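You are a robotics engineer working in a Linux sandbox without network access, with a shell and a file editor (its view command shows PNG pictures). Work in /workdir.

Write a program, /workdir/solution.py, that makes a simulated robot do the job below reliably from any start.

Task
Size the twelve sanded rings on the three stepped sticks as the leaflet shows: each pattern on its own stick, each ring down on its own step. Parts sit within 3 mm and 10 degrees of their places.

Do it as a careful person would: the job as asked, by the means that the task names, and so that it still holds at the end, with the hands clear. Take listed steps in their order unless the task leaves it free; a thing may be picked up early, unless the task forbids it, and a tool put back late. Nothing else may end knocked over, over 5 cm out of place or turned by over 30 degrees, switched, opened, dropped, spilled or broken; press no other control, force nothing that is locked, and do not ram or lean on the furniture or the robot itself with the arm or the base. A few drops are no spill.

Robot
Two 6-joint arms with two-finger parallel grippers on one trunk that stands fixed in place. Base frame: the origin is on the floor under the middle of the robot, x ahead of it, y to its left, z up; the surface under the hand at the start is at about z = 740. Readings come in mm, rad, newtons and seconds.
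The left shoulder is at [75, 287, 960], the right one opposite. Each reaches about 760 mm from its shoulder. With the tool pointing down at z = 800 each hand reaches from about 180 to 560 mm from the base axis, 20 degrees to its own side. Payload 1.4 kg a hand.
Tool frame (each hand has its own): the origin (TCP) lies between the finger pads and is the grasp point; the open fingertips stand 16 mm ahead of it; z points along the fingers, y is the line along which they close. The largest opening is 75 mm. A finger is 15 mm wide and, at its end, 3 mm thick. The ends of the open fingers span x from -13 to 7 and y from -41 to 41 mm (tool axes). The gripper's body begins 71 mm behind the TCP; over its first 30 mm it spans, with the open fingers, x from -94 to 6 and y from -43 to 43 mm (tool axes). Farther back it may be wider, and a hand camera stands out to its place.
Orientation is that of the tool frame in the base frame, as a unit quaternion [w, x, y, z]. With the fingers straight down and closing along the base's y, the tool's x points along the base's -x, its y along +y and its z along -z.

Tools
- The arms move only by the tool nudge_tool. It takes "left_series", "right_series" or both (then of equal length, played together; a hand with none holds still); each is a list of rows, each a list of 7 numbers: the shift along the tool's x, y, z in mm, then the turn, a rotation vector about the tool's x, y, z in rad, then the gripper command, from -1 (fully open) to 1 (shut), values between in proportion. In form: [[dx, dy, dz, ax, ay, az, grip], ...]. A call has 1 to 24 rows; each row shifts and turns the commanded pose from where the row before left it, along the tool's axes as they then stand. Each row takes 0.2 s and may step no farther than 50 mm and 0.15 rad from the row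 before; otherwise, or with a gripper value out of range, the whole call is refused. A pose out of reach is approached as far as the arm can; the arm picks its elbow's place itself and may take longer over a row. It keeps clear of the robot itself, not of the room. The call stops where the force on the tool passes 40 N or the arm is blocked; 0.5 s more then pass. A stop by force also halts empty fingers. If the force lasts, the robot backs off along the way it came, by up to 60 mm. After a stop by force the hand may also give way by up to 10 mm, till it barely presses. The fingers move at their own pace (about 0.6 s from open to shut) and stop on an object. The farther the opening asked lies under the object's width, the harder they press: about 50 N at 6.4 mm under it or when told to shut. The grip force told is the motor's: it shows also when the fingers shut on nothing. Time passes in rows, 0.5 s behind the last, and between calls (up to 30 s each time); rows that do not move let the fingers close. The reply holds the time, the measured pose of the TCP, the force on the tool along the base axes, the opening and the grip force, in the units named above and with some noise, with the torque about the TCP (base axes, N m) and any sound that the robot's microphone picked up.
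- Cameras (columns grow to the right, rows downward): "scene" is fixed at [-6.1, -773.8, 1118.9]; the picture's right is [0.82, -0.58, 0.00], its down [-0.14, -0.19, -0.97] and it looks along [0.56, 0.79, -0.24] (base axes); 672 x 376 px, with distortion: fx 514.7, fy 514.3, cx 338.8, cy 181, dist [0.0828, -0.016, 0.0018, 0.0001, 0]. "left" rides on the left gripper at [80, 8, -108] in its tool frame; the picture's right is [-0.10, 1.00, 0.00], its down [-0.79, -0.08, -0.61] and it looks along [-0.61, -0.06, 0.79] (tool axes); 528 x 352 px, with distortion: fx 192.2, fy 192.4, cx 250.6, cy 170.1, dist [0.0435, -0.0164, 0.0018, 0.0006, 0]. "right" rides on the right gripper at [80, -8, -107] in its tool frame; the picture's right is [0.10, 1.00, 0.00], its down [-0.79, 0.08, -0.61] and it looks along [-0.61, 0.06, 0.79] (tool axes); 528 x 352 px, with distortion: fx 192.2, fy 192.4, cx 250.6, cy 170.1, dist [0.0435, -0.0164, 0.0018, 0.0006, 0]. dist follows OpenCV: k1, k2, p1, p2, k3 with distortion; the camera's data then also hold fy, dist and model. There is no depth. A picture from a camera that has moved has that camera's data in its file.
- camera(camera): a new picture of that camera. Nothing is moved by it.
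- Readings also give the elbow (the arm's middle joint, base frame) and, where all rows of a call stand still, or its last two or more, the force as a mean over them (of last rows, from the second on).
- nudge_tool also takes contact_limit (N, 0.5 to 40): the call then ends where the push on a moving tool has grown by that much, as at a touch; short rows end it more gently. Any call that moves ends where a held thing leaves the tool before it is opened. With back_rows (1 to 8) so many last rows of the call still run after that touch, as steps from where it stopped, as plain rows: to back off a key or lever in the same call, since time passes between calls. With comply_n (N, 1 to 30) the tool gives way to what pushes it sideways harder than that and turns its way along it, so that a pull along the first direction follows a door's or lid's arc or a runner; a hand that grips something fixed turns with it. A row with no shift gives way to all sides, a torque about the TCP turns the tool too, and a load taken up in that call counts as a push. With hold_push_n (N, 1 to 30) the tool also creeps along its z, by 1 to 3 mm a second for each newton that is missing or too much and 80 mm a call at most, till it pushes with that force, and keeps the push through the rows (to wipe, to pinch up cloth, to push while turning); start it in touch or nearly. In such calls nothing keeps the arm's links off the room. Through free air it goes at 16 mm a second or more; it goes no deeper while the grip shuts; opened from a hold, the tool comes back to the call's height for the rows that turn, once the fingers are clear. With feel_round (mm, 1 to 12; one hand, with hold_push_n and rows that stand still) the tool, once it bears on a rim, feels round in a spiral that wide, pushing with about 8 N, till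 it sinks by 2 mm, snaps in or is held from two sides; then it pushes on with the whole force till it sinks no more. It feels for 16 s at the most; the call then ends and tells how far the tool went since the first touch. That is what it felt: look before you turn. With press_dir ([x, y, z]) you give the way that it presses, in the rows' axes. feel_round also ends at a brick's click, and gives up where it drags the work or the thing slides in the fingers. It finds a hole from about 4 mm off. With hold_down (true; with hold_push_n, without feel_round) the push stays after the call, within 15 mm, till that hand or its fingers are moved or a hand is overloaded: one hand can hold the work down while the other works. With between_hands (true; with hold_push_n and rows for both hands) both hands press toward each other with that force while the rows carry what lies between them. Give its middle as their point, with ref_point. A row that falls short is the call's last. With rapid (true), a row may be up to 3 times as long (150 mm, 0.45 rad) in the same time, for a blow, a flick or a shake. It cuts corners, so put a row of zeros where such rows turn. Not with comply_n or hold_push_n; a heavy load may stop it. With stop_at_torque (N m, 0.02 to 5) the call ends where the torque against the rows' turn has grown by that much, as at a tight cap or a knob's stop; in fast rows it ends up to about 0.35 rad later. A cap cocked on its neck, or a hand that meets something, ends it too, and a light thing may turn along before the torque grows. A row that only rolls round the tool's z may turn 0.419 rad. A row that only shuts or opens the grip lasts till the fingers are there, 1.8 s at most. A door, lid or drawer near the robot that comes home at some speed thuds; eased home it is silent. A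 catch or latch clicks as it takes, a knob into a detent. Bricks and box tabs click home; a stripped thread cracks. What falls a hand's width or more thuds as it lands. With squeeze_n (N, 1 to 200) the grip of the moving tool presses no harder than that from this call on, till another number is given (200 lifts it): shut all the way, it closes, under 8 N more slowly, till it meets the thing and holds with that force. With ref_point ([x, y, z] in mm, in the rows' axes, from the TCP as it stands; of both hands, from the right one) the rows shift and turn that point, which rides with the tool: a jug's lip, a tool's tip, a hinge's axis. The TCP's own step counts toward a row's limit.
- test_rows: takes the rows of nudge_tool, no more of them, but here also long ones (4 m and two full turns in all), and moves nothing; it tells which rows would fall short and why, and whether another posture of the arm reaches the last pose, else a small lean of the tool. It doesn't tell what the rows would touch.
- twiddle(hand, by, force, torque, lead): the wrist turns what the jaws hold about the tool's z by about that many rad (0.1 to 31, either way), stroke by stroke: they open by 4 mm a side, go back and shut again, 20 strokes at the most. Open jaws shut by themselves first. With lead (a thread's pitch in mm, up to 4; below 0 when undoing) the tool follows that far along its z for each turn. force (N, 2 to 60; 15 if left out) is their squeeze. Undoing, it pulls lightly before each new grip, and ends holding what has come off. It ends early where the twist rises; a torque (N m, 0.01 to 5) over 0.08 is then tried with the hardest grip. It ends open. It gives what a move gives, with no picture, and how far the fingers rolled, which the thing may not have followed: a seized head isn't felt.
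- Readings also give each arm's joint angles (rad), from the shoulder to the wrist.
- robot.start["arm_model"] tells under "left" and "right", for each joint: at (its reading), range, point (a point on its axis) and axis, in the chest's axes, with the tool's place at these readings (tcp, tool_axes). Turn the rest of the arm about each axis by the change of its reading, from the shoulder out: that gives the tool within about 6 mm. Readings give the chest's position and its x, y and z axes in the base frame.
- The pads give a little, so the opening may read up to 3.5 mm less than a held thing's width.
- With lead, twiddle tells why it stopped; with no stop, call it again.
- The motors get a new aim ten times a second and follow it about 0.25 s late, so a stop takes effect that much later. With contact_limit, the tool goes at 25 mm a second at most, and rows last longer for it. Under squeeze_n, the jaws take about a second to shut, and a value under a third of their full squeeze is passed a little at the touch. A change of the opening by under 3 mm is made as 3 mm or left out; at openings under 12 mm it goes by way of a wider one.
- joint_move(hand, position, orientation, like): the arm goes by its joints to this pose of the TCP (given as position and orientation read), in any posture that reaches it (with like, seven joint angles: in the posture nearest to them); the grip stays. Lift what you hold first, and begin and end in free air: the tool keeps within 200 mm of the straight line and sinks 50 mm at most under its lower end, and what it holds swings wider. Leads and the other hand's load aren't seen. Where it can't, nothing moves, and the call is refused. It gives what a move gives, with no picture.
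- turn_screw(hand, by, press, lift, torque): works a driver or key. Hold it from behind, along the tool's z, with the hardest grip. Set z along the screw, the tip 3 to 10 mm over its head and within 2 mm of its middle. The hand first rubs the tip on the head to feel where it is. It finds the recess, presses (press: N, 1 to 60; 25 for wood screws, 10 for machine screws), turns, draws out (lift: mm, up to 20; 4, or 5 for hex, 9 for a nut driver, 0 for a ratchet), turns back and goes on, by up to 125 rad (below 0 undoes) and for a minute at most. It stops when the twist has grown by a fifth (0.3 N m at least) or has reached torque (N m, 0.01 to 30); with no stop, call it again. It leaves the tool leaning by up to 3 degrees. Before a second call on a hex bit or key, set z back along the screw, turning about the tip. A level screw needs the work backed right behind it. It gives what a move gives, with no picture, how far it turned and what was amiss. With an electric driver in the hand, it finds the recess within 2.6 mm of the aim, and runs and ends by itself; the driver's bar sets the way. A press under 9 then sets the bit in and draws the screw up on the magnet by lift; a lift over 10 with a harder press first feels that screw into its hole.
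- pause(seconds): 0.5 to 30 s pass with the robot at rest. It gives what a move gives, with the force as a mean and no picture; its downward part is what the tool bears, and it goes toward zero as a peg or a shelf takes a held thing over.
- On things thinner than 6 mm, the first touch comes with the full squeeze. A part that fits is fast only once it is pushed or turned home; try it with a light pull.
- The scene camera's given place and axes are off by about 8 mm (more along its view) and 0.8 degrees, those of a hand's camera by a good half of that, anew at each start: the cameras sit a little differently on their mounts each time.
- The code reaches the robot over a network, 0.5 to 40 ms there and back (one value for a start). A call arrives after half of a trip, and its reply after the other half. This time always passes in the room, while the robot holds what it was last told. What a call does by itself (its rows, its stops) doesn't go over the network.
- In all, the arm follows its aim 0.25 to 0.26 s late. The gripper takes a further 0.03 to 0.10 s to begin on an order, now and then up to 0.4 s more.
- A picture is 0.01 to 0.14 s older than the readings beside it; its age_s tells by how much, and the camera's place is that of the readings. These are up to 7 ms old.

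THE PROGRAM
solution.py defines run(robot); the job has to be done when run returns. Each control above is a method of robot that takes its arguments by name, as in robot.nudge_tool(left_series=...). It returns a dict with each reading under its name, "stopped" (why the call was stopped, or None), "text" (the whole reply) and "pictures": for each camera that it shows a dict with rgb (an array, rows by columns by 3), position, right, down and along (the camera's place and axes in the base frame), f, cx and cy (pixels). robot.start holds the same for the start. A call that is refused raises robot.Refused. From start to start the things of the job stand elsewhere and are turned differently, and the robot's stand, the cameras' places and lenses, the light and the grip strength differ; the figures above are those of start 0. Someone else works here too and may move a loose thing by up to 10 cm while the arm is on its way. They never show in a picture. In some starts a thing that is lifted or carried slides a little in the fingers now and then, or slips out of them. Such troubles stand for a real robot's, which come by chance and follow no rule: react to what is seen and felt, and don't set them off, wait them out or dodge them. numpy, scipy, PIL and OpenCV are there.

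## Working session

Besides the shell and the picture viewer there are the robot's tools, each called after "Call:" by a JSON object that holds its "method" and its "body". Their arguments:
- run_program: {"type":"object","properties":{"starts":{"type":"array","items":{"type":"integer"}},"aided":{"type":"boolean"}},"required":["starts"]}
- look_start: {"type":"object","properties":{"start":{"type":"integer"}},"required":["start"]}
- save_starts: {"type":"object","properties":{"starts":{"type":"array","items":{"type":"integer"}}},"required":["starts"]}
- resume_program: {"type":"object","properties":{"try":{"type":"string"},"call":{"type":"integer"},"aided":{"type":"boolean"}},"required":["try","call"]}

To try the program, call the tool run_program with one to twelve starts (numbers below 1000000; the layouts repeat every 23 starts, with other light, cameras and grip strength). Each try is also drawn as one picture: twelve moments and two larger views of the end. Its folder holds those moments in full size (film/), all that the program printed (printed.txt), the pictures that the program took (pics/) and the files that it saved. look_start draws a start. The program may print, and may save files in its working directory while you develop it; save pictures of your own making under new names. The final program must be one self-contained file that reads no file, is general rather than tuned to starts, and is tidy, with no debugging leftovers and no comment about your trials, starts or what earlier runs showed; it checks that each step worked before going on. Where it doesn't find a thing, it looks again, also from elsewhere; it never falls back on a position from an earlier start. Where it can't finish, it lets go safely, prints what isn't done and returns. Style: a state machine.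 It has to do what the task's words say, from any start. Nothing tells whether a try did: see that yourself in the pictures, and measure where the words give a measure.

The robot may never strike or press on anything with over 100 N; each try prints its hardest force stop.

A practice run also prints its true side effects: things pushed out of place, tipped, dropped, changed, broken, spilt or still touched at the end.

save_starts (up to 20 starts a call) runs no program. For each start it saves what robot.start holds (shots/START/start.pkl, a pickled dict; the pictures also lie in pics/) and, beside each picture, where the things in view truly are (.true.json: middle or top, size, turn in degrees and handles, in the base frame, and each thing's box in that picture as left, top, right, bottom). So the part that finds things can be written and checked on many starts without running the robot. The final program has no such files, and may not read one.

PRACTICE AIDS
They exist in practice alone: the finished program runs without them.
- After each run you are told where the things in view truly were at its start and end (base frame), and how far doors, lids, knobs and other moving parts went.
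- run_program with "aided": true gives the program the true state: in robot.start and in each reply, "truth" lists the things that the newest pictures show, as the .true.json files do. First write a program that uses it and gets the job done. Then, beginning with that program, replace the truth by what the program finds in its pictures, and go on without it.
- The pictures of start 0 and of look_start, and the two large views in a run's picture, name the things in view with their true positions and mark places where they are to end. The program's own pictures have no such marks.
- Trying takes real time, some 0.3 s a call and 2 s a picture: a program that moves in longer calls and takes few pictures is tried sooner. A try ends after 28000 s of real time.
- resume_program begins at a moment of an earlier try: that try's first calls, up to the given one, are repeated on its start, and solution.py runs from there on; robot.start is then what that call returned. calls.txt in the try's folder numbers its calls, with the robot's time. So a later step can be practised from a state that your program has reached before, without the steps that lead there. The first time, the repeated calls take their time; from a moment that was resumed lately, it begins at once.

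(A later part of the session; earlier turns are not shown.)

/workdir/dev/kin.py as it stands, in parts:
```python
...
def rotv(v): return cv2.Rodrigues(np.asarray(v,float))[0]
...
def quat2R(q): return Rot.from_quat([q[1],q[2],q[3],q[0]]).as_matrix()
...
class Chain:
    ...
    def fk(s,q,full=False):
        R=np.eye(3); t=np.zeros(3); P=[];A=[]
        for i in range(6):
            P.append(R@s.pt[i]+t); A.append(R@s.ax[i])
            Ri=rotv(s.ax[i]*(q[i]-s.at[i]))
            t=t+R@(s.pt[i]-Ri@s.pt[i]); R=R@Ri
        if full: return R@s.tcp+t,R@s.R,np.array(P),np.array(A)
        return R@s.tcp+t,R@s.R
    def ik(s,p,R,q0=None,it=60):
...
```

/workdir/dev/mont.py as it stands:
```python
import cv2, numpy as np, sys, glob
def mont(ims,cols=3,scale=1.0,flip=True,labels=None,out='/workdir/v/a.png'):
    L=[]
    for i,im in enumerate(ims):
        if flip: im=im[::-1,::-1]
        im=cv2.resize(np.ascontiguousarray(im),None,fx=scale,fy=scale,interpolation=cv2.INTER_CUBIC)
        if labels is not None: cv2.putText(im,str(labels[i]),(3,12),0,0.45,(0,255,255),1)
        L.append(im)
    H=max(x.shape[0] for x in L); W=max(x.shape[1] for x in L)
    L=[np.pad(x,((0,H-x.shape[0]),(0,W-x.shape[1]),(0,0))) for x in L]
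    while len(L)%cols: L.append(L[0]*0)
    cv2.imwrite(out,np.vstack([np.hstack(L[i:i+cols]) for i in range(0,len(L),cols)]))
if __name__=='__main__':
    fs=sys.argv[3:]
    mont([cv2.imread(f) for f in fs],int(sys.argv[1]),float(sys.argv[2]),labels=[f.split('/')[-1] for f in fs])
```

View /workdir/v/a.png

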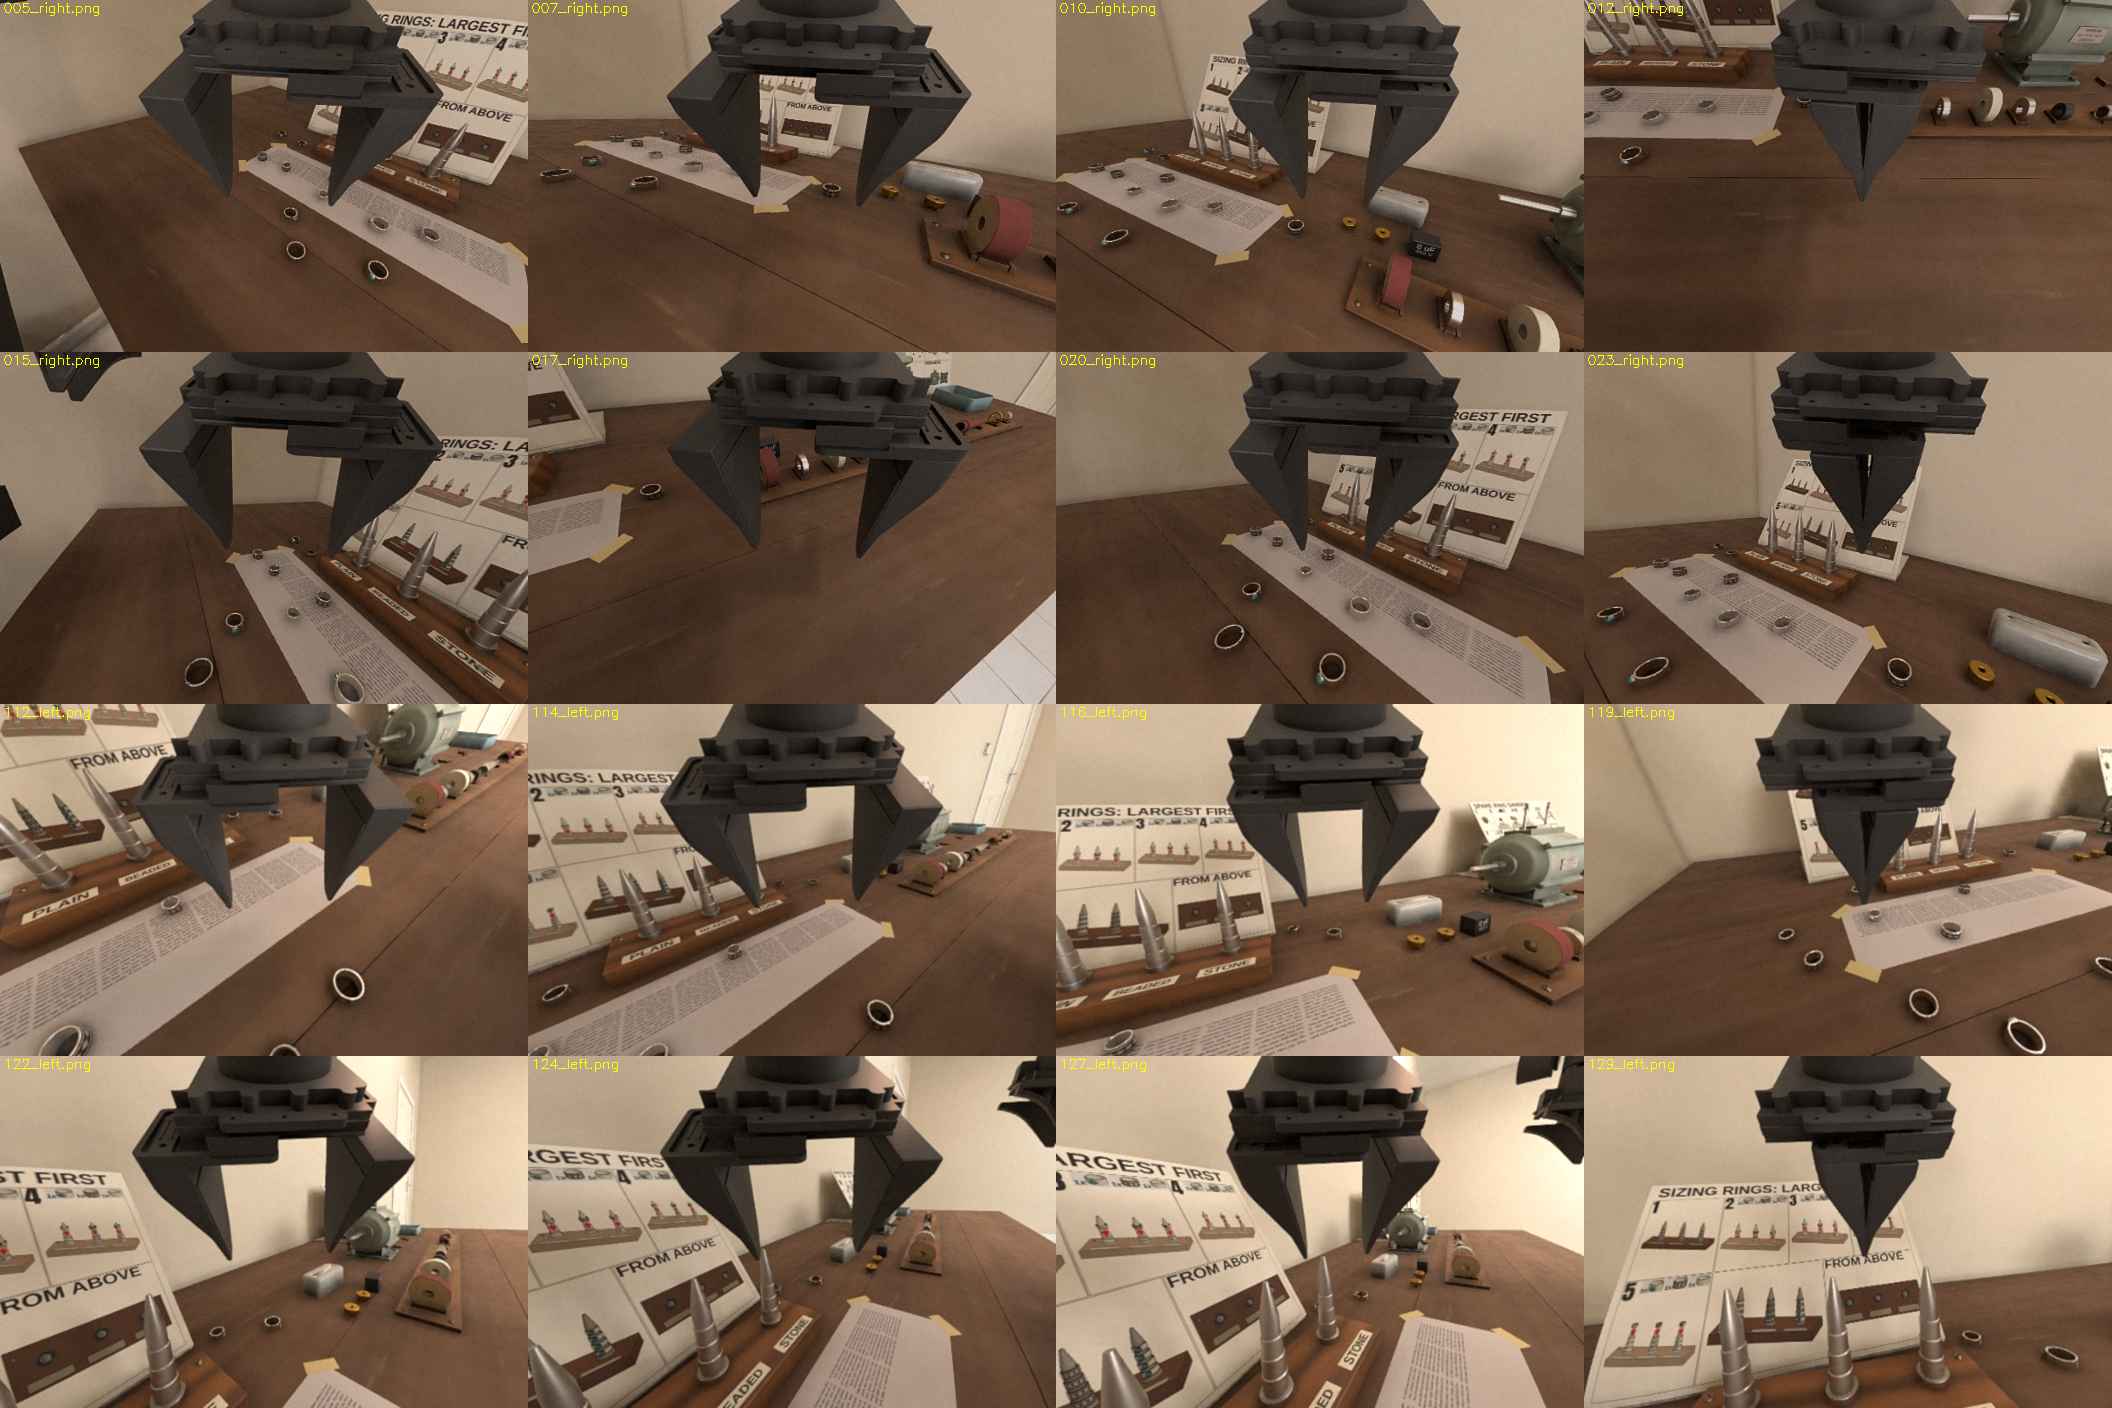

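```bash
cd /workdir/dev; cat > vis0.py <<'EOF'
from kin import *
from scipy import ndimage as ndi
from scipy.optimize import least_squares
np.set_printoptions(precision=2,suppress=True,linewidth=170)
class Cam:
    def __init__(s,pic):
        s.rgb=pic['rgb']; s.p=np.array(pic['position'],float)
        U,_,Vt=np.linalg.svd(np.array([pic['right'],pic['down'],pic['along']]).T); s.R=U@Vt
        s.K=np.array([[pic['f'],0,pic['cx']],[0,pic['fy'],pic['cy']],[0,0,1.]]); s.d=np.array(pic['dist'],float)
        s.L=np.log(cv2.cvtColor(s.rgb,cv2.COLOR_RGB2GRAY).astype(np.float32)+12)
    def proj(s,X,p=None,R=None):
        p=s.p if p is None else p; R=s.R if R is None else R
        c=(np.asarray(X,float)-p)@R; z=c[...,2]; zz=np.maximum(z,1e-3)
        x=c[...,0]/zz;y=c[...,1]/zz; r2=x*x+y*y; bad=(z<5)|(r2>3.2); r2=np.minimum(r2,3.2)
        k1,k2,p1,p2,k3=s.d; g=1+r2*(k1+r2*k2)
        u=s.K[0,0]*(x*g+2*p1*x*y+p2*(r2+2*x*x))+s.K[0,2]; v=s.K[1,1]*(y*g+p1*(r2+2*y*y)+2*p2*x*y)+s.K[1,2]
        o=np.stack([u,v],-1); o[bad]=-1000; return o
    def ray(s,uv):
        n=cv2.undistortPointsIter(np.asarray(uv,float).reshape(-1,1,2),s.K,s.d,None,None,(3,30,1e-6))[:,0]
        return np.c_[n,np.ones(len(n))]@s.R.T
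    def onplane(s,uv,z):
        r=s.ray(uv); return s.p+r*((z-s.p[2])/r[:,2:3])
def samp(im,uv,border=cv2.BORDER_REPLICATE):
    uv=np.asarray(uv,np.float32); sh=uv.shape[:-1]
    u=uv.reshape(-1,sh[-1],2) if len(sh)>1 else uv[None]
    return cv2.remap(im,u,None,cv2.INTER_LINEAR,borderMode=border).reshape(sh+im.shape[2:])
def detect(c,z=750.5,res=0.8,reach=330):
    xs=np.arange(max(200,c.p[0]-reach),min(780,c.p[0]+reach),res); ys=np.arange(c.p[1]-reach,c.p[1]+reach,res)
    X=np.stack([*np.meshgrid(xs,ys,indexing='ij'),np.full((len(xs),len(ys)),z)],-1)
    uv=c.proj(X); ok=(uv[...,0]>1)&(uv[...,0]<526)&(uv[...,1]>1)&(uv[...,1]<350)
    L=samp(cv2.GaussianBlur(c.L,(0,0),0.5),uv); L=cv2.GaussianBlur(L,(0,0),0.7)
    n=32; rid=[]
    def sh(a,dx,dy): return cv2.warpAffine(a,np.float32([[1,0,dy/res],[0,1,dx/res]]),a.shape[::-1],flags=cv2.INTER_LINEAR|cv2.WARP_INVERSE_MAP,borderMode=cv2.BORDER_REPLICATE)
    A=np.arange(n)*2*np.pi/n
    for a in A[:n//2]:
        d=2.2*np.array([np.cos(a),np.sin(a)])
        u=L-sh(L,*d); v=L-sh(L,*-d)
        rid.append(np.tanh((0.7*np.minimum(u,v)+0.15*(u+v))/0.12)*ok)
    rs=np.arange(7.5,13.1,0.75)
    S=np.array([sum(sh(rid[i%(n//2)],r*np.cos(a),r*np.sin(a)) for i,a in enumerate(A))/n for r in rs])
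    M=S.max(0); pk=np.argwhere((M==ndi.maximum_filter(M,21))&(M>0.2))
    return sorted([(M[i,j],xs[i],ys[j],rs[S[:,i,j].argmax()]) for i,j in pk],reverse=True)
def loadpics(run):
    L=pickle.load(open(f'/workdir/runs/{run}/log.pkl','rb')); out=[]; last=L[0][2]; T={}
    for i,(name,k,o) in enumerate(L):
        for t in o.get('truth',[]):
            if 'band' in t['name'] or 'turq' in t['name']: T[t['name']]=t
        if 'left_position' in o: last=o
        if name=='camera' and k['camera']!='scene': out.append((i,k['camera'],o['pictures'][k['camera']],last))
    return L,out,T
EOF
cat > t1.py <<'EOF'
from vis0 import *
from mont import mont
import sys,time
L,P,T=loadpics(sys.argv[1]); ims=[]
for i,h,pic,rd in P[int(sys.argv[2])::4][:12]:
    c=Cam(pic); t=time.time(); D=detect(c); im=c.rgb[...,::-1].copy()
    for t_ in T.values():
        u=c.proj(np.array(t_['centre'])+[0,0,5]); cv2.drawMarker(im,tuple(u.astype(int)),(0,255,0),0,5)
    im=np.ascontiguousarray(im[::-1,::-1])
    for s,x,y,r in D:
        u=np.array([527,351])-c.proj([x,y,750.5]); cv2.putText(im,'%d'%(s*100),(int(u[0])+6,int(u[1])-6),0,0.35,(0,255,255),1); cv2.drawMarker(im,tuple(u.astype(int)),(0,0,255),0,4)
    ims.append(im)
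print(time.time()-t)
mont(ims,3,1.25,False)
EOF
python3 t1.py 005_start1 1
```

```text
0.2897202968597412
```

View /workdir/v/a.png

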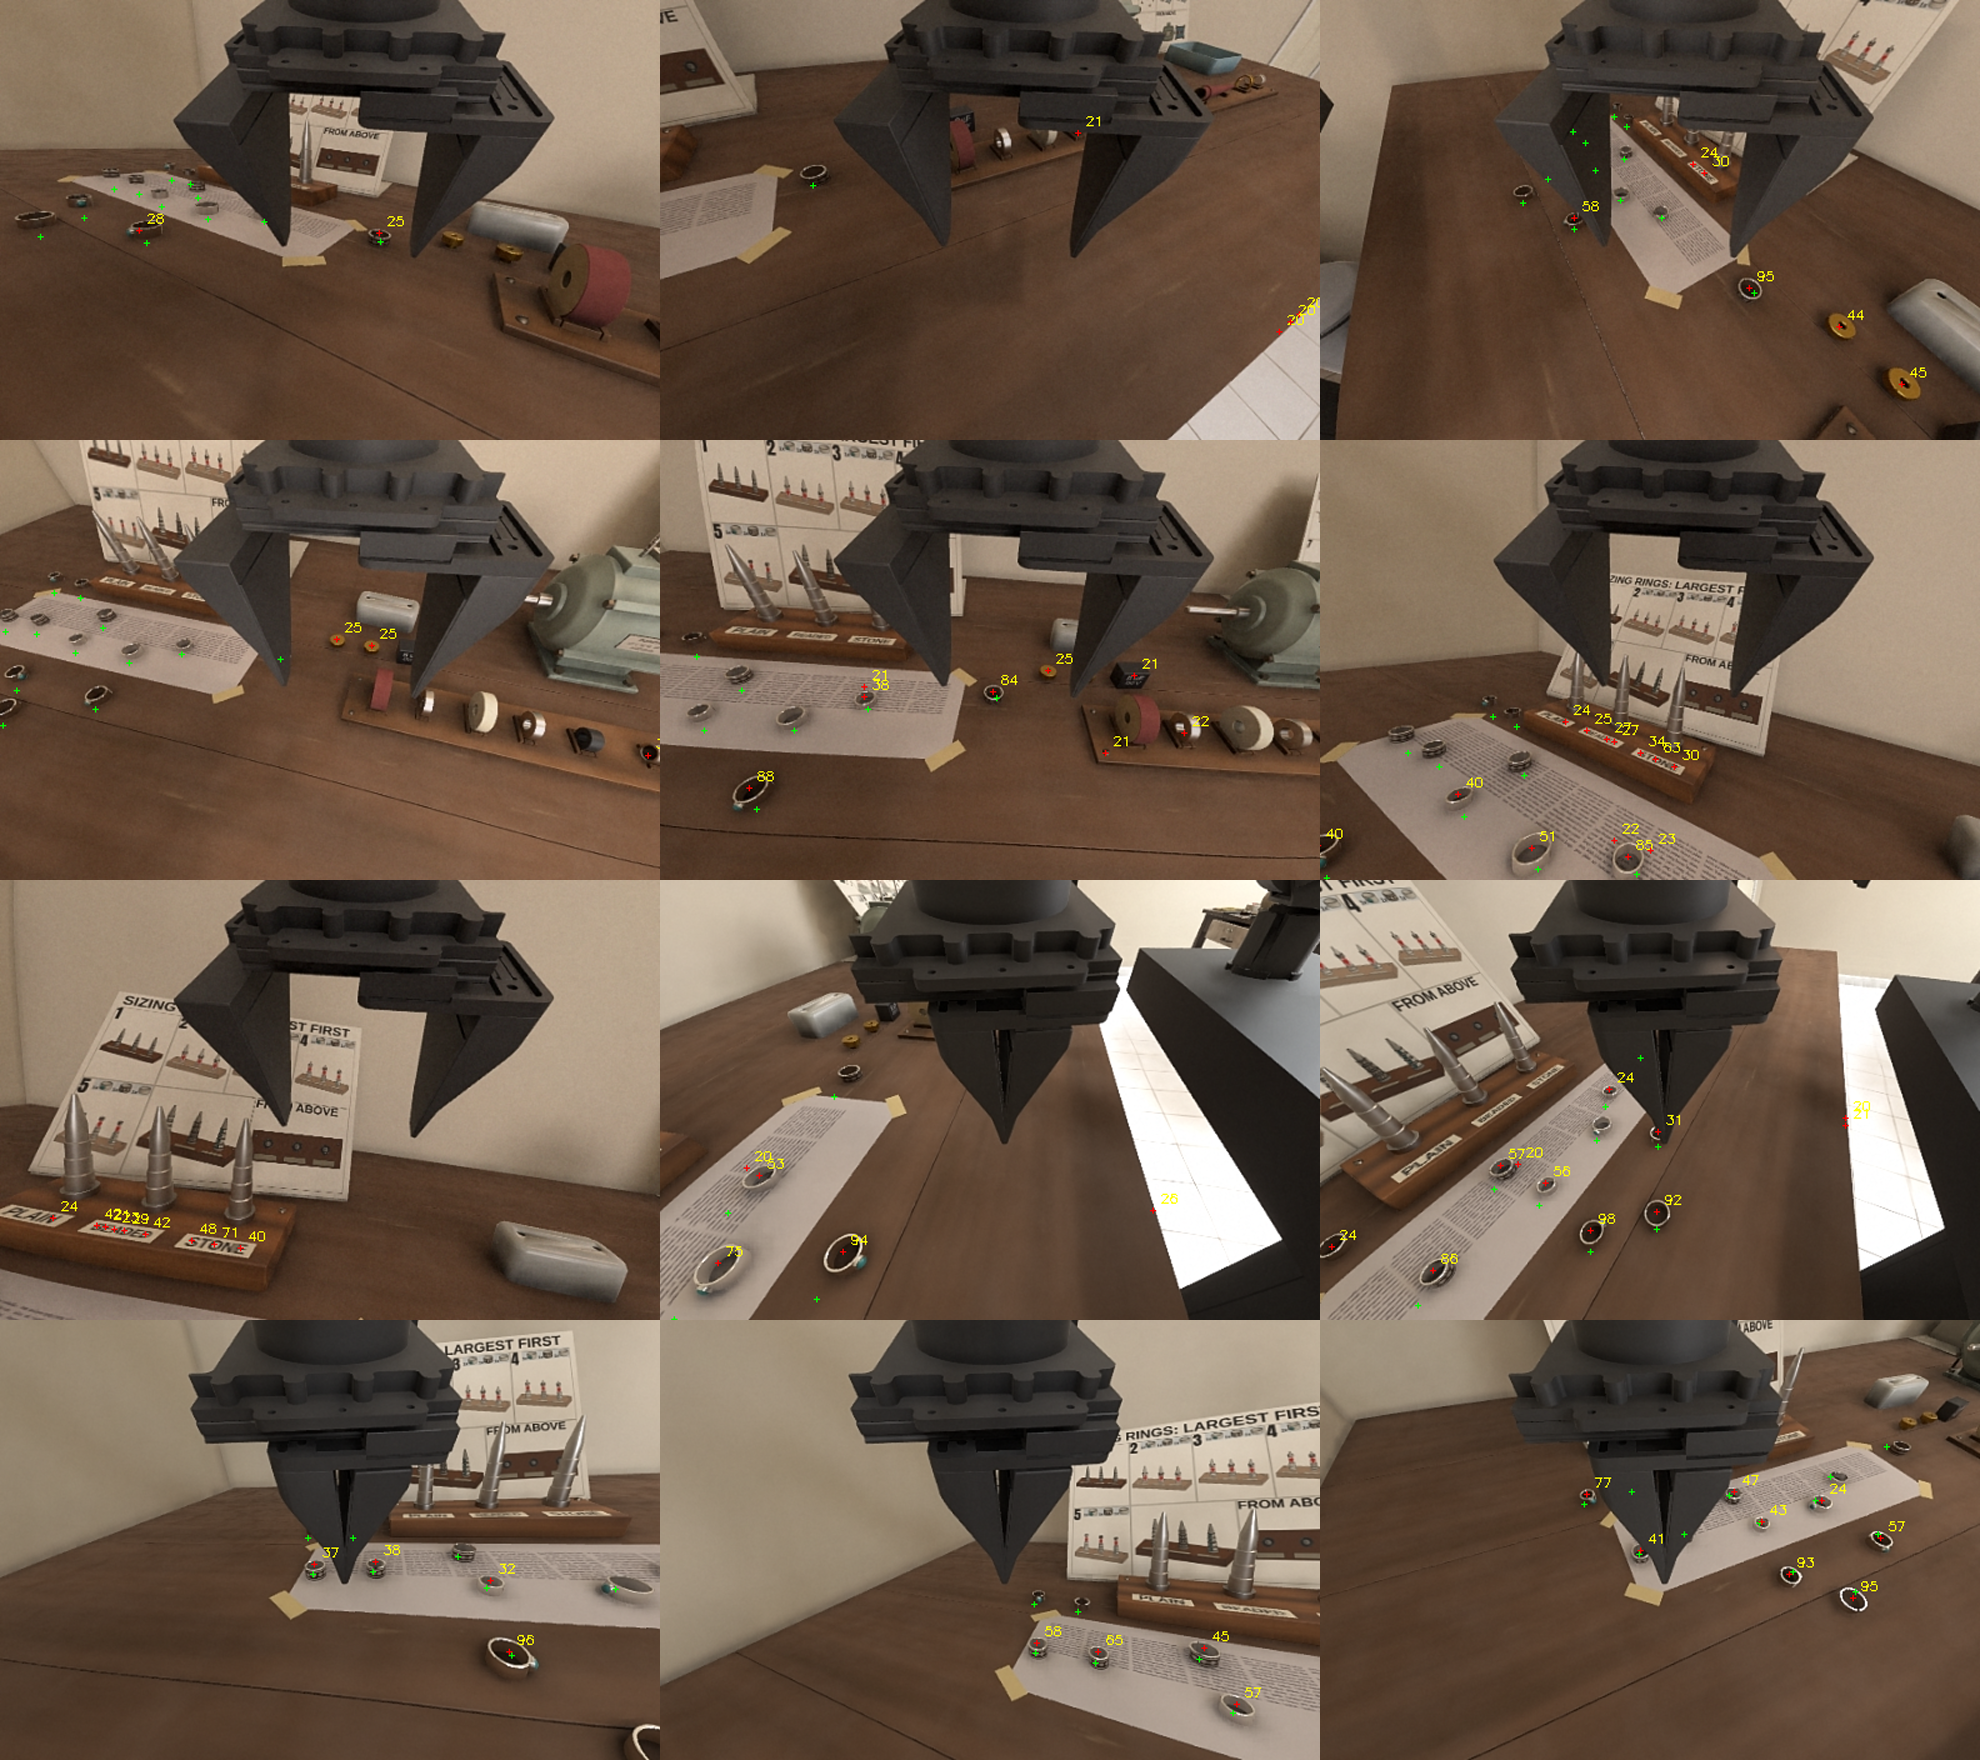

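```bash
cd /workdir/dev; cat > t2.py <<'EOF'
from vis0 import *
import sys,time
def rimfit(c,x,y,r,z):
    A=np.arange(40)*2*np.pi/40; U=np.stack([np.cos(A),np.sin(A),0*A],-1); Ls=cv2.GaussianBlur(c.L,(0,0),0.6)
    from scipy.optimize import minimize
    def f(v):
        rr=np.array([-2,0,2])[:,None,None]
        P=np.array([v[0],v[1],z])+U*(v[2]+rr)*np.array([1+v[3],1-v[3],0])+v[4]*U[:,[1,0,2]]*v[2]
        s=ndi.map_coordinates(Ls,c.proj(P)[...,::-1].transpose(2,0,1),order=1,mode='nearest')
        return -np.tanh((s[1]-0.5*(s[0]+s[2]))/0.4).mean()+5*(v[3]**2+v[4]**2)
    x0=np.array([x,y,r,0,0]); o=minimize(f,x0,method='Nelder-Mead',options=dict(initial_simplex=x0+np.vstack([np.zeros(5),np.diag([.5,.5,.5,.03,.03])]),xatol=0.02,fatol=1e-4))
    return o.x
for run in sys.argv[1:]:
    L,P,T=loadpics(run); TT=list(T.values()); X=np.array([t['centre'][:2]+[t['foot_top_z'][1]-0.5] for t in TT])
    out=[]
    for i,h,pic,rd in P:
        c=Cam(pic); D=[d for d in detect(c,reach=380) if d[0]>0.33]
        if not D: continue
        D=np.array([[d[0],*rimfit(c,*d[1:],750.5)[:3]] for d in D])
        uv=c.proj(np.c_[D[:,1:3],np.full(len(D),750.5)]); u0=c.proj(X)
        # vote on a shift on the plane
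        dd=D[:,None,1:3]-X[None,:,:2]; dist=np.linalg.norm(dd,axis=2)
        for k in range(len(D)):
            j=dist[k].argmin(); s=np.sort(dist[k])
            if s[0]<45 and s[1]>1.5*s[0]: out.append((i,h,np.array(rd[h+'_joint angles'])[J],c.p,c.R,j,X[j],uv[k],D[k,0],D[k,3],TT[j]['size'][0]))
    pickle.dump(out,open(f'../runs/{run}/obs.pkl','wb')); print(run,len(out))
EOF
python3 t2.py 005_start0 005_start1 & python3 t2.py 005_start3 005_start21; wait
cat > t3.py <<'EOF'
from vis0 import *
import sys
for run in sys.argv[1:]:
  L,P,T=loadpics(run); O=pickle.load(open(f'../runs/{run}/obs.pkl','rb')); c=Cam(P[0][2])
  for h in ('right','left'):
    ch=Chain(L[0][2],h); ob=[o for o in O if o[1]==h]
    ids=sorted({o[0] for o in ob}); G=[[o for o in ob if o[0]==i] for i in ids]
    pre=[]
    for g in G:
        q=g[0][2]; p,R,Pj,A=ch.fk(q,True)
        # gravity torque shapes
        ms=[(0.5*(Pj[1]+Pj[2]),1.5,1),(0.5*(Pj[2]+Pj[3]),1.0,2),(Pj[4],0.5,3),(p+R@[-44,0,-110],0.9,5)]
        tau=np.array([sum(m*9.81e-3*np.cross(x-Pj[j],[0,0,-1])@A[j] for x,m,l in ms if l>=j) for j in range(6)])
        pre.append((q,p,R,Pj,A,tau,g[0][3],g[0][4],np.array([o[6] for o in g]),np.array([o[7] for o in g])))
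    def res(v,mode):
        out=[]
        for q,p,R,Pj,A,tau,cp,cR,X,uv in pre:
            dq=v[:6]*1e-3
            if mode>=1: dq=dq+v[12:18]*1e-3*tau
            p1,R1=ch.fk(q+dq); dR=R1@R.T
            pp=p1+dR@(cp-p)+R1@v[6:9]; RR=dR@cR@rotv(v[9:12]*1e-3)
            if mode>=2: c.K[0,0]=192.2*(1+v[18]*1e-3); c.K[1,1]=192.4*(1+v[18]*1e-3)
            out.append((c.proj(X,pp,RR)-uv).ravel())
        c.K[0,0]=192.2; c.K[1,1]=192.4
        return np.r_[np.concatenate(out),v[:6]/60,v[6:9]/5,v[9:12]/10,v[12:18]/50,v[18]/30]
    v=np.zeros(19)
    for mode in (0,1,2):
        for fs in (8,1): v=least_squares(res,v,args=(mode,),loss='cauchy',f_scale=fs).x
        r=np.linalg.norm(res(v,mode)[:-19].reshape(-1,2),axis=1)
        print(run,h,mode,len(r),'res',np.percentile(r,[50,80,90]),'dq',v[:6].round(0),'mount',v[6:9].round(1),v[9:12].round(0),'c',v[12:18].round(0),v[18].round(0))
EOF
python3 t3.py 005_start0 005_start1 005_start3 005_start21
```

```text
005_start3 224
005_start21 169
005_start0 215
005_start1 162
005_start0 right 0 108 res [3.47 5.9  7.59] dq [ -7.  18. -27.  33.  19. -14.] mount [-5.3 -0.2 -6.8] [25.  5.  2.] c [0. 0. 0. 0. 0. 0.] 0.0
005_start0 right 1 108 res [2.75 6.71 8.74] dq [ -9.  26. -81.  48.  28. -11.] mount [-1.1  0.9 -2.1] [-1. 16.  2.] c [ -0.  -1.   9.   0. 119.   0.] 0.0
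005_start0 right 2 108 res [2.85 6.68 8.85] dq [ -8.  39. -72.  45.  28. -12.] mount [-2.8  0.7 -0.6] [-2. 16.  2.] c [-0. -1.  7. -6. 75.  0.] -25.0
005_start0 left 0 107 res [1.42 2.48 3.37] dq [ -2.  -5.  17. -26.  -3. -27.] mount [ 1.3 -7.   0.3] [-3.  3. 10.] c [0. 0. 0. 0. 0. 0.] 0.0
005_start0 left 1 107 res [1.42 2.31 3.36] dq [ -3. -29.  34. -39.  -6. -22.] mount [-0.2 -6.5  1.3] [ 2.  2. 17.] c [0. 1. 1. 1. 9. 0.] 0.0
005_start0 left 2 107 res [1.36 2.3  3.46] dq [ -2. -30.  28. -32.  -4. -28.] mount [ 2.1 -6.6  0.4] [-1.  3. 10.] c [-0.  1.  1.  3. 15.  0.] 15.0
005_start1 right 0 61 res [2.46 3.87 4.47] dq [-11.  10.  -6.   9.   7.   1.] mount [ 1.4  3.7 -6.6] [ 13.  -1. -51.] c [0. 0. 0. 0. 0. 0.] 0.0
005_start1 right 1 61 res [2.38 4.11 4.41] dq [ -8.  25. -22.  21.  12.  -6.] mount [ 4.4  2.8 -3.5] [  7.  -1. -40.] c [ 0. -1. -1.  6. -5. -0.] 0.0
005_start1 right 2 61 res [2.45 3.77 5.14] dq [ -1.  46. -17.  17.  27. -24.] mount [-3.2  3.  -2.7] [  3.  -4. -14.] c [ 0. -1. -2. -1. -5. -0.] -39.0
005_start1 left 0 101 res [ 3.79  7.09 10.02] dq [-11.  32. -20.  58.   1.  17.] mount [-12.2  -0.3 -13.9] [12. 18.  3.] c [0. 0. 0. 0. 0. 0.] 0.0
005_start1 left 1 101 res [3.27 6.81 9.48] dq [-16.  37. -27.  88.  11.  28.] mount [-9.   0.5 -3.3] [ 0. -1. -2.] c [-0. -1. -6. 38. 66.  0.] 0.0
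005_start1 left 2 101 res [3.18 6.8  9.29] dq [-16.  41. -34.  90.   9.  27.] mount [-7.2  0.2 -4.9] [ 1.  0. -1.] c [ 0. -2. -6. 36. 51.  0.] 7.0
005_start3 right 0 108 res [2.15 3.88 5.46] dq [ 12.  -3. -12. -21. -11. -26.] mount [12.4  1.  -3.7] [-26.  -4.  -8.] c [0. 0. 0. 0. 0. 0.] 0.0
005_start3 right 1 108 res [1.85 3.69 5.48] dq [  10. -111.   53.  -62.  -13.  -32.] mount [7.7 1.4 5.4] [-12.  -3.  -9.] c [ 0.  5.  0. 21. 66.  0.] 0.0
005_start3 right 2 108 res [1.98 3.53 5.44] dq [  10. -107.   50.  -60.  -13.  -31.] mount [7.5 1.4 5.5] [-13.  -3.  -9.] c [ 0.  5.  1. 20. 70. -0.] -3.0
005_start3 left 0 116 res [1.84 3.58 5.01] dq [ -1.  22.  -7.  16.  24. -19.] mount [-13.3   1.3  -1. ] [-2.  4.  3.] c [0. 0. 0. 0. 0. 0.] 0.0
005_start3 left 1 116 res [1.66 3.51 5.17] dq [ -1.   8. -11.  18.  22. -20.] mount [-11.9   0.8   2.9] [-8.  7.  6.] c [ 0.  1.  1. 10. 18.  0.] 0.0
005_start3 left 2 116 res [1.7  3.47 5.2 ] dq [ -2.   9. -11.  19.  22. -20.] mount [-12.    0.7   3.5] [-9.  7.  7.] c [ 0.  0.  1. 10. 16.  0.] -4.0
005_start21 right 0 62 res [2.59 4.29 5.88] dq [ 11.  14.  -6.   9.  56. -18.] mount [  5.9 -12.6  -6.8] [-15.  33.   2.] c [0. 0. 0. 0. 0. 0.] 0.0
005_start21 right 1 62 res [2.53 4.2  4.79] dq [  7.  16. -31.  18.  46. -22.] mount [  9.  -12.4   1.6] [-13.  34.   2.] c [  0.  -1.   1.  17. -16.  -0.] 0.0
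005_start21 right 2 62 res [2.23 4.64 5.81] dq [ 16.  23. -37.  30.  54. -21.] mount [  6.5 -12.8   4. ] [-24.  28.   3.] c [-0. -1.  2. 10.  5.  0.] -18.0
005_start21 left 0 107 res [2.55 4.06 5.52] dq [-10.  16. -13.  15.  -5.  -5.] mount [ 5.4  2.3 -7.2] [-2.  5.  4.] c [0. 0. 0. 0. 0. 0.] 0.0
005_start21 left 1 107 res [2.   4.28 5.68] dq [-13.  35. -25.  32. -12.  -9.] mount [ 8.3  0.1 -4.4] [-6. 13.  8.] c [-0. -1. -3.  8. 22. -0.] 0.0
005_start21 left 2 107 res [2.4  4.04 5.33] dq [-11.  34. -27.  31.  -9.  -8.] mount [ 8.3  1.8 -5.8] [-8. 10.  5.] c [ 0. -1. -1.  4. 20. -0.] 6.0
```

```bash
cd /workdir/dev; cat > t3.py <<'EOF'
from vis0 import *
import sys
def history(L,h,ch):
    st=L[0][2]; p=np.array(st[h+'_position']); R=quat2R(st[h+'_orientation']); q=ch.at.copy(); H={}; qm=q.copy(); play=np.zeros(6); dev=np.zeros(6)
    for i,(name,k,o) in enumerate(L):
        if name=='nudge_tool' and h+'_series' in k:
            for r in k[h+'_series']:
                p=p+R@np.array(r[:3]); R=R@rotv(r[3:6]); q0=q; q,e=ch.ik(p,R,q); play=np.clip(play+(q-q0),-0.03,0.03)
            qm=np.array(o[h+'_joint angles'])[J]; dev=q-qm
        H[i]=(play/0.03,dev)
    return H
for run in sys.argv[1:]:
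  L,P,T=loadpics(run); O=pickle.load(open(f'../runs/{run}/obs.pkl','rb')); c=Cam(P[0][2])
  for h in ('right','left'):
    ch=Chain(L[0][2],h); ob=[o for o in O if o[1]==h]; H=history(L,h,ch)
    ids=sorted({o[0] for o in ob}); G=[[o for o in ob if o[0]==i] for i in ids]
    pre=[]
    for g in G:
        q=g[0][2]; p,R,Pj,A=ch.fk(q,True)
        ms=[(0.5*(Pj[1]+Pj[2]),1.5,1),(0.5*(Pj[2]+Pj[3]),1.0,2),(Pj[4],0.5,3),(p+R@[-44,0,-110],0.9,5)]
        tau=np.array([sum(m*9.81e-3*np.cross(x-Pj[j],[0,0,-1])@A[j] for x,m,l in ms if l>=j) for j in range(6)])
        pre.append((q,p,R,Pj,A,tau,g[0][3],g[0][4],np.array([o[6] for o in g]),np.array([o[7] for o in g]),H[g[0][0]]))
    qm=np.mean([x[0] for x in pre],0)
    def res(v,mode):
        out=[]
        for q,p,R,Pj,A,tau,cp,cR,X,uv,(play,dev) in pre:
            F={'t':tau,'b':play,'d':dev*100,'q':q-qm,'s':np.tanh(tau/0.05),'2':(q-qm)**2}
            dq=v[:6]*1e-3
            for k,m in enumerate(mode): dq=dq+v[12+6*k:18+6*k]*1e-3*F[m]
            p1,R1=ch.fk(q+dq); dR=R1@R.T
            pp=p1+dR@(cp-p)+R1@v[6:9]; RR=dR@cR@rotv(v[9:12]*1e-3)
            out.append((c.proj(X,pp,RR)-uv).ravel())
        return np.r_[np.concatenate(out),v[:6]/60,v[6:9]/5,v[9:12]/10,v[12:]/50]
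    for mode in ('','b','d','q','s','bq','bt','bqt'):
        v=np.zeros(12+6*len(mode))
        for fs in (8,1): v=least_squares(res,v,args=(mode,),loss='cauchy',f_scale=fs,max_nfev=15).x
        r=np.linalg.norm(res(v,mode)[:-len(v)].reshape(-1,2),axis=1)
        print(run,h,mode,'res',np.percentile(r,[50,80,90]),'dq',v[:6].round(0),'mount',v[6:9].round(1),v[9:12].round(0),'c',v[12:].round(0))
EOF
python3 t3.py 005_start0 > /tmp/a &  python3 t3.py 005_start1 > /tmp/b; wait; cat /tmp/a /tmp/b
```

```text
005_start0 right  res [3.47 5.91 7.59] dq [ -7.  18. -27.  33.  19. -14.] mount [-5.3 -0.2 -6.8] [25.  5.  2.] c []
005_start0 right b res [2.12 3.61 5.3 ] dq [ -1.  27. -27.  27.  22. -12.] mount [-2.9 -3.3 -6.2] [6. 7. 5.] c [-6. -1. -1.  0. -0. -7.]
005_start0 right d res [2.8  4.22 6.23] dq [  4.  20. -28.  28.  28.  -6.] mount [-4.2 -6.7 -5.1] [19. 13.  7.] c [-13.   0.  -0.  -2.   2. -13.]
005_start0 right q res [1.78 4.1  5.37] dq [  4.  24. -30.  53.  34.  -6.] mount [-6.8 -3.1 -1. ] [-10.  13.   7.] c [-30. -11.  -6.  -5. -42.  12.]
005_start0 right s res [3.22 5.8  7.41] dq [-11.  13. -18.  26.  15. -16.] mount [-6.5  1.7 -3.8] [-5.  3. -0.] c [ -0.   9. -12.  30.  12.   1.]
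005_start0 right bq res [1.27 3.11 4.92] dq [  0.  56. -48.  45.  23.  -9.] mount [ -6.1  -3.1 -10. ] [-12.   5.   5.] c [ -2.   0.   1.  -2.  -1.  -5. -24. -20.  -3.   8. -12.   9.]
005_start0 right bt res [1.98 3.62 5.57] dq [ -1.  44. -70.  32.  19. -12.] mount [-3.2 -3.2 -7. ] [1. 5. 4.] c [-6.  1. -1. -1.  1. -8. -0. -1.  7. -1. 31. -0.]
005_start0 right bqt res [1.23 2.79 4.66] dq [  1.  30. -85.  59.  25.  -9.] mount [-4.9 -2.5 -1.6] [-20.   5.   5.] c [ -2.   0.   0.  -1.  -1.  -6. -25.   2.  11.   9. -23.  13.   0.   1.   7.   8.  35.   0.]
005_start0 left  res [1.42 2.48 3.37] dq [ -2.  -5.  17. -26.  -3. -27.] mount [ 1.3 -7.   0.3] [-3.  3. 10.] c []
005_start0 left b res [0.97 1.77 2.35] dq [  5.   2.  12. -27.   4. -23.] mount [ 2.1 -6.8 -0.7] [-3.  4.  8.] c [-3. -0. -0.  0. -2. -1.]
005_start0 left d res [1.14 2.42 2.67] dq [  1.   0.  13. -24.   1. -26.] mount [ 1.1 -6.9 -0.3] [-3.  3.  8.] c [-7. -0.  0.  0. -2. -0.]
005_start0 left q res [1.24 2.13 2.56] dq [  2.   4.  19. -38.   1. -21.] mount [ 1.3 -7.4 -3.1] [-3.  3. 13.] c [-12.   5.   5.   7.   6.   7.]
005_start0 left s res [1.41 2.62 3.43] dq [ -2.  -3.  10. -10.  -3. -26.] mount [ 1.2 -7.   0.7] [-6.  3. 11.] c [  0.  -2.   7. -14.   1.   5.]
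005_start0 left bq res [0.95 1.56 2.15] dq [  6.  -2.  20. -37.   5. -22.] mount [ 2.3 -6.6 -1. ] [-3.  4.  9.] c [-2. -1. -0. -1. -3. -1. -5.  1. -2.  0.  8.  4.]
005_start0 left bt res [0.97 1.73 2.2 ] dq [  5. -13.  18. -35.   3. -22.] mount [ 1.6 -7.  -0. ] [-0.  4. 10.] c [-3. -0. -0. -0. -2. -1. -0.  1.  1.  0. -3.  0.]
005_start0 left bqt res [0.94 1.58 2.04] dq [  6.   3.  10. -35.   5. -22.] mount [ 2.3 -6.7 -0.3] [-3.  4.  8.] c [ -2.  -1.  -0.  -0.  -2.  -1.  -5.  10.   1.   1.   0.   4.  -0.  -1.   2.  -0. -12.   0.]
005_start1 right  res [2.46 3.87 4.47] dq [-11.  10.  -6.   9.   7.   1.] mount [ 1.4  3.7 -6.6] [ 13.  -1. -51.] c []
005_start1 right b res [1.06 2.01 2.33] dq [  1.  26. -21.  22.  21.  -6.] mount [ 1.9  1.6 -3.2] [ -7.  -3. -29.] c [-7. -2. -1. -2. -3. -2.]
005_start1 right d res [1.35 2.42 3.22] dq [ -1.  23. -20.  31.  21.   4.] mount [-0.5  3.3 -4.2] [ -5.  -2. -41.] c [-9. -0.  1. -1. -7. -2.]
005_start1 right q res [1.18 2.21 2.74] dq [ 10.  32. -34.  27.  33. -20.] mount [ 1.2  1.2 -2.8] [ 3. -5. -5.] c [-23.   3.   4.  -7.  -4. -15.]
005_start1 right s res [2.59 3.85 4.54] dq [-9. 10. -8. 11. 11. -2.] mount [-0.2  3.3 -6.1] [  3.  -1. -48.] c [ 0.  7. -6. 12.  7. -0.]
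005_start1 right bq res [0.94 1.43 1.75] dq [ 10.  55. -46.  26.  35. -19.] mount [ 1.5  1.3 -9.6] [-4. -5. -7.] c [ -4.  -3.  -3.  -3.  -2.  -1. -11.   9.  16.  15.   7. -10.]
005_start1 right bt res [1.03 1.86 2.33] dq [  2.  56. -44.  33.  25. -12.] mount [ 3.4  2.  -5.3] [-11.  -3. -22.] c [-7. -1. -1. -2. -3. -3. -0. -2.  1. -5.  0.  0.]
005_start1 right bqt res [0.81 1.29 1.66] dq [  8. -10. -40.  24.  33. -18.] mount [ 0.5  2.3 -2.9] [ -1.  -6. -10.] c [ -5.  -2.  -2.  -2.  -2.  -0. -10.   4.  34.  34. -16. -11.  -0.   5.  -1.  25.   4.   0.]
005_start1 left  res [ 3.79  7.09 10.02] dq [-11.  32. -20.  58.   1.  17.] mount [-12.2  -0.3 -13.9] [12. 18.  3.] c []
005_start1 left b res [3.3  5.54 7.35] dq [-23.  46. -89. 112.  -0.  19.] mount [ 0.7 -3.3 -1.1] [5. 6. 5.] c [-10.  -7.  -1.  -8.  -4.  -9.]
005_start1 left d res [3.42 5.38 7.39] dq [ -7.  42. -49.  82.  14.  27.] mount [-10.1   2.9  -6.5] [ 5. -1. -3.] c [-10.  -3.  -2.  -3. -13.   1.]
005_start1 left q res [1.84 3.1  4.58] dq [ -1.  57. -71.  92.  21.  38.] mount [-5.7  4.  -3.8] [-4. -3. -9.] c [-42. -42. -15. -24. -24. -18.]
005_start1 left s res [3.43 6.83 9.22] dq [-15.  21. -11.  46.   6.  24.] mount [-16.9  -0.6 -13.1] [-4.  9.  4.] c [-0. 14. -7. 26. 14.  0.]
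005_start1 left bq res [1.34 2.61 3.53] dq [ -4.  66. -79.  89.  27.  26.] mount [-4.3  1.4 -4.8] [ -1.  -3. -21.] c [ -3.  -6.  -4.   2.  -1.  -7. -39. -46. -10. -23.  -7.  -0.]
005_start1 left bt res [2.66 5.28 7.86] dq [ -5.  92. -94.  79.  26.  11.] mount [-1.1  1.2 -7.2] [ 10.  -2. -33.] c [ -8.  -7.  -5.   4.  -3.  -6.  -0.  -4.   1.  27. -30.  -0.]
005_start1 left bqt res [1.29 2.47 3.94] dq [ -3.  33. -71.  79.  29.  22.] mount [-4.8  1.4 -0.9] [ -5.  -2. -27.] c [ -2.  -7.  -5.   2.  -1.  -8. -39. -45.   2.  -3. -23.  -1.   0.   3.  -1.  24.   4.   0.]
```

```bash
cd /workdir/dev
cat > t4.py <<'EOF'
from vis0 import *
from mont import mont
import sys
def pnp(run,minn=5):
  L,P,T=loadpics(run); O=pickle.load(open(f'../runs/{run}/obs.pkl','rb')); out=[]
  for i,h,pic,rd in P:
    ob=[o for o in O if o[0]==i]
    if len(ob)<minn: continue
    c=Cam(pic); X=np.array([o[6] for o in ob]); uv=np.array([o[7] for o in ob])
    f=lambda v:np.r_[(c.proj(X,c.p+v[:3],rotv(v[3:]/200)@c.R)-uv).ravel()/0.4,v/12]
    v=np.zeros(6)
    for fs in (20,5,1.5): o=least_squares(f,v,loss='cauchy',f_scale=fs); v=o.x
    r=np.linalg.norm(f(v)[:-6].reshape(-1,2),axis=1)*0.4; C=np.linalg.inv(o.jac.T@o.jac)
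    c.p=c.p+v[:3]; c.R=rotv(v[3:]/200)@c.R
    if (r<0.8).sum()>=minn: out.append((i,h,c,r,np.sqrt(np.diag(C))))
  return out
if __name__=='__main__':
  C=pnp(sys.argv[1]); ims=[]
  for i,h,c,r,s in C: print(i,h,c.p,r,s)
  for i,h,c,r,s in sorted(C,key=lambda x:x[4].sum())[:6]:
    xs=np.arange(720,400,-0.5); ys=np.arange(260,-260,-0.5)
    X=np.stack([*np.meshgrid(xs,ys,indexing='ij'),np.full((len(xs),len(ys)),float(sys.argv[2]))],-1)
    im=samp(c.rgb[...,::-1].copy(),c.proj(X),cv2.BORDER_CONSTANT)
    for x in range(400,720,50): cv2.line(im,(0,(720-x)*2),(12,(720-x)*2),(0,255,0)); cv2.putText(im,str(x),(12,(720-x)*2),0,0.4,(0,255,0))
    for y in range(-250,260,50): cv2.line(im,((260-y)*2,0),((260-y)*2,12),(0,255,0)); cv2.putText(im,str(y),((260-y)*2,22),0,0.4,(0,255,0))
    ims.append(im)
  mont(ims,2,1,False)
EOF
python3 t4.py 005_start3 760
```

```text
4 right [ 370.05 -278.24  962.78] [0.07 0.48 0.13 1.1  0.18 0.99 0.3 ] [2.67 1.17 1.82 1.08 1.86 0.78]
6 right [219.37  -0.02 971.23] [0.45 0.66 0.29 0.87 0.55 0.63 1.67] [2.26 2.12 1.92 0.91 1.77 0.9 ]
12 right [304.34  20.44 946.09] [0.74 0.27 1.72 0.21 0.07 0.23] [1.22 0.93 1.81 0.88 1.5  0.27]
18 right [347.44 -87.96 978.51] [0.18 0.15 0.21 0.59 1.26 0.24 0.19 0.71 0.76 3.29] [1.36 0.84 1.25 0.58 1.21 0.25]
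20 right [ 344.24 -111.36  890.7 ] [0.   0.08 1.6  0.65 0.24 0.14] [0.76 0.7  0.82 0.46 0.88 0.39]
34 right [ 381.16 -117.03 1014.76] [0.25 0.65 1.29 0.42 0.1  0.17] [2.71 1.58 2.41 1.08 2.06 0.47]
60 left [392.73  95.73 921.14] [0.09 1.8  0.19 0.32 0.29 0.16 0.15 0.79 0.25] [0.58 0.46 0.42 0.39 0.56 0.2 ]
62 left [221.92 204.96 958.68] [0.09 0.57 0.32 0.13 0.16] [2.62 2.28 3.19 1.52 1.98 1.05]
64 left [269.18  64.56 940.8 ] [0.59 0.09 0.76 0.21 0.24 0.19 0.39 0.13] [1.25 1.07 0.91 0.52 1.21 0.4 ]
74 left [209.39  -0.25 961.14] [0.78 0.23 0.39 0.27 0.05] [2.65 2.11 3.39 1.48 2.58 0.79]
78 left [378.36  34.86 956.23] [0.51 0.38 0.66 0.05 0.7 ] [3.95 2.94 3.31 3.01 2.97 1.5 ]
80 left [356.99  31.95 941.78] [0.1  0.21 0.17 2.7  0.89 0.46 0.6 ] [1.15 1.31 0.63 0.76 1.   0.47]
84 left [310.25  40.44 924.33] [0.19 0.4  0.15 1.46 0.19 1.44 3.57 0.6  1.26] [1.02 0.65 0.58 0.39 1.   0.32]
90 left [278.89 -65.91 935.76] [0.11 0.22 0.46 1.42 0.53 0.22 0.33 0.51] [0.65 0.8  0.69 0.56 0.7  0.35]
96 left [427.48 129.8  915.86] [0.38 1.89 0.18 0.45 0.08 0.21 0.56] [1.01 0.57 0.56 0.58 1.07 0.27]
```

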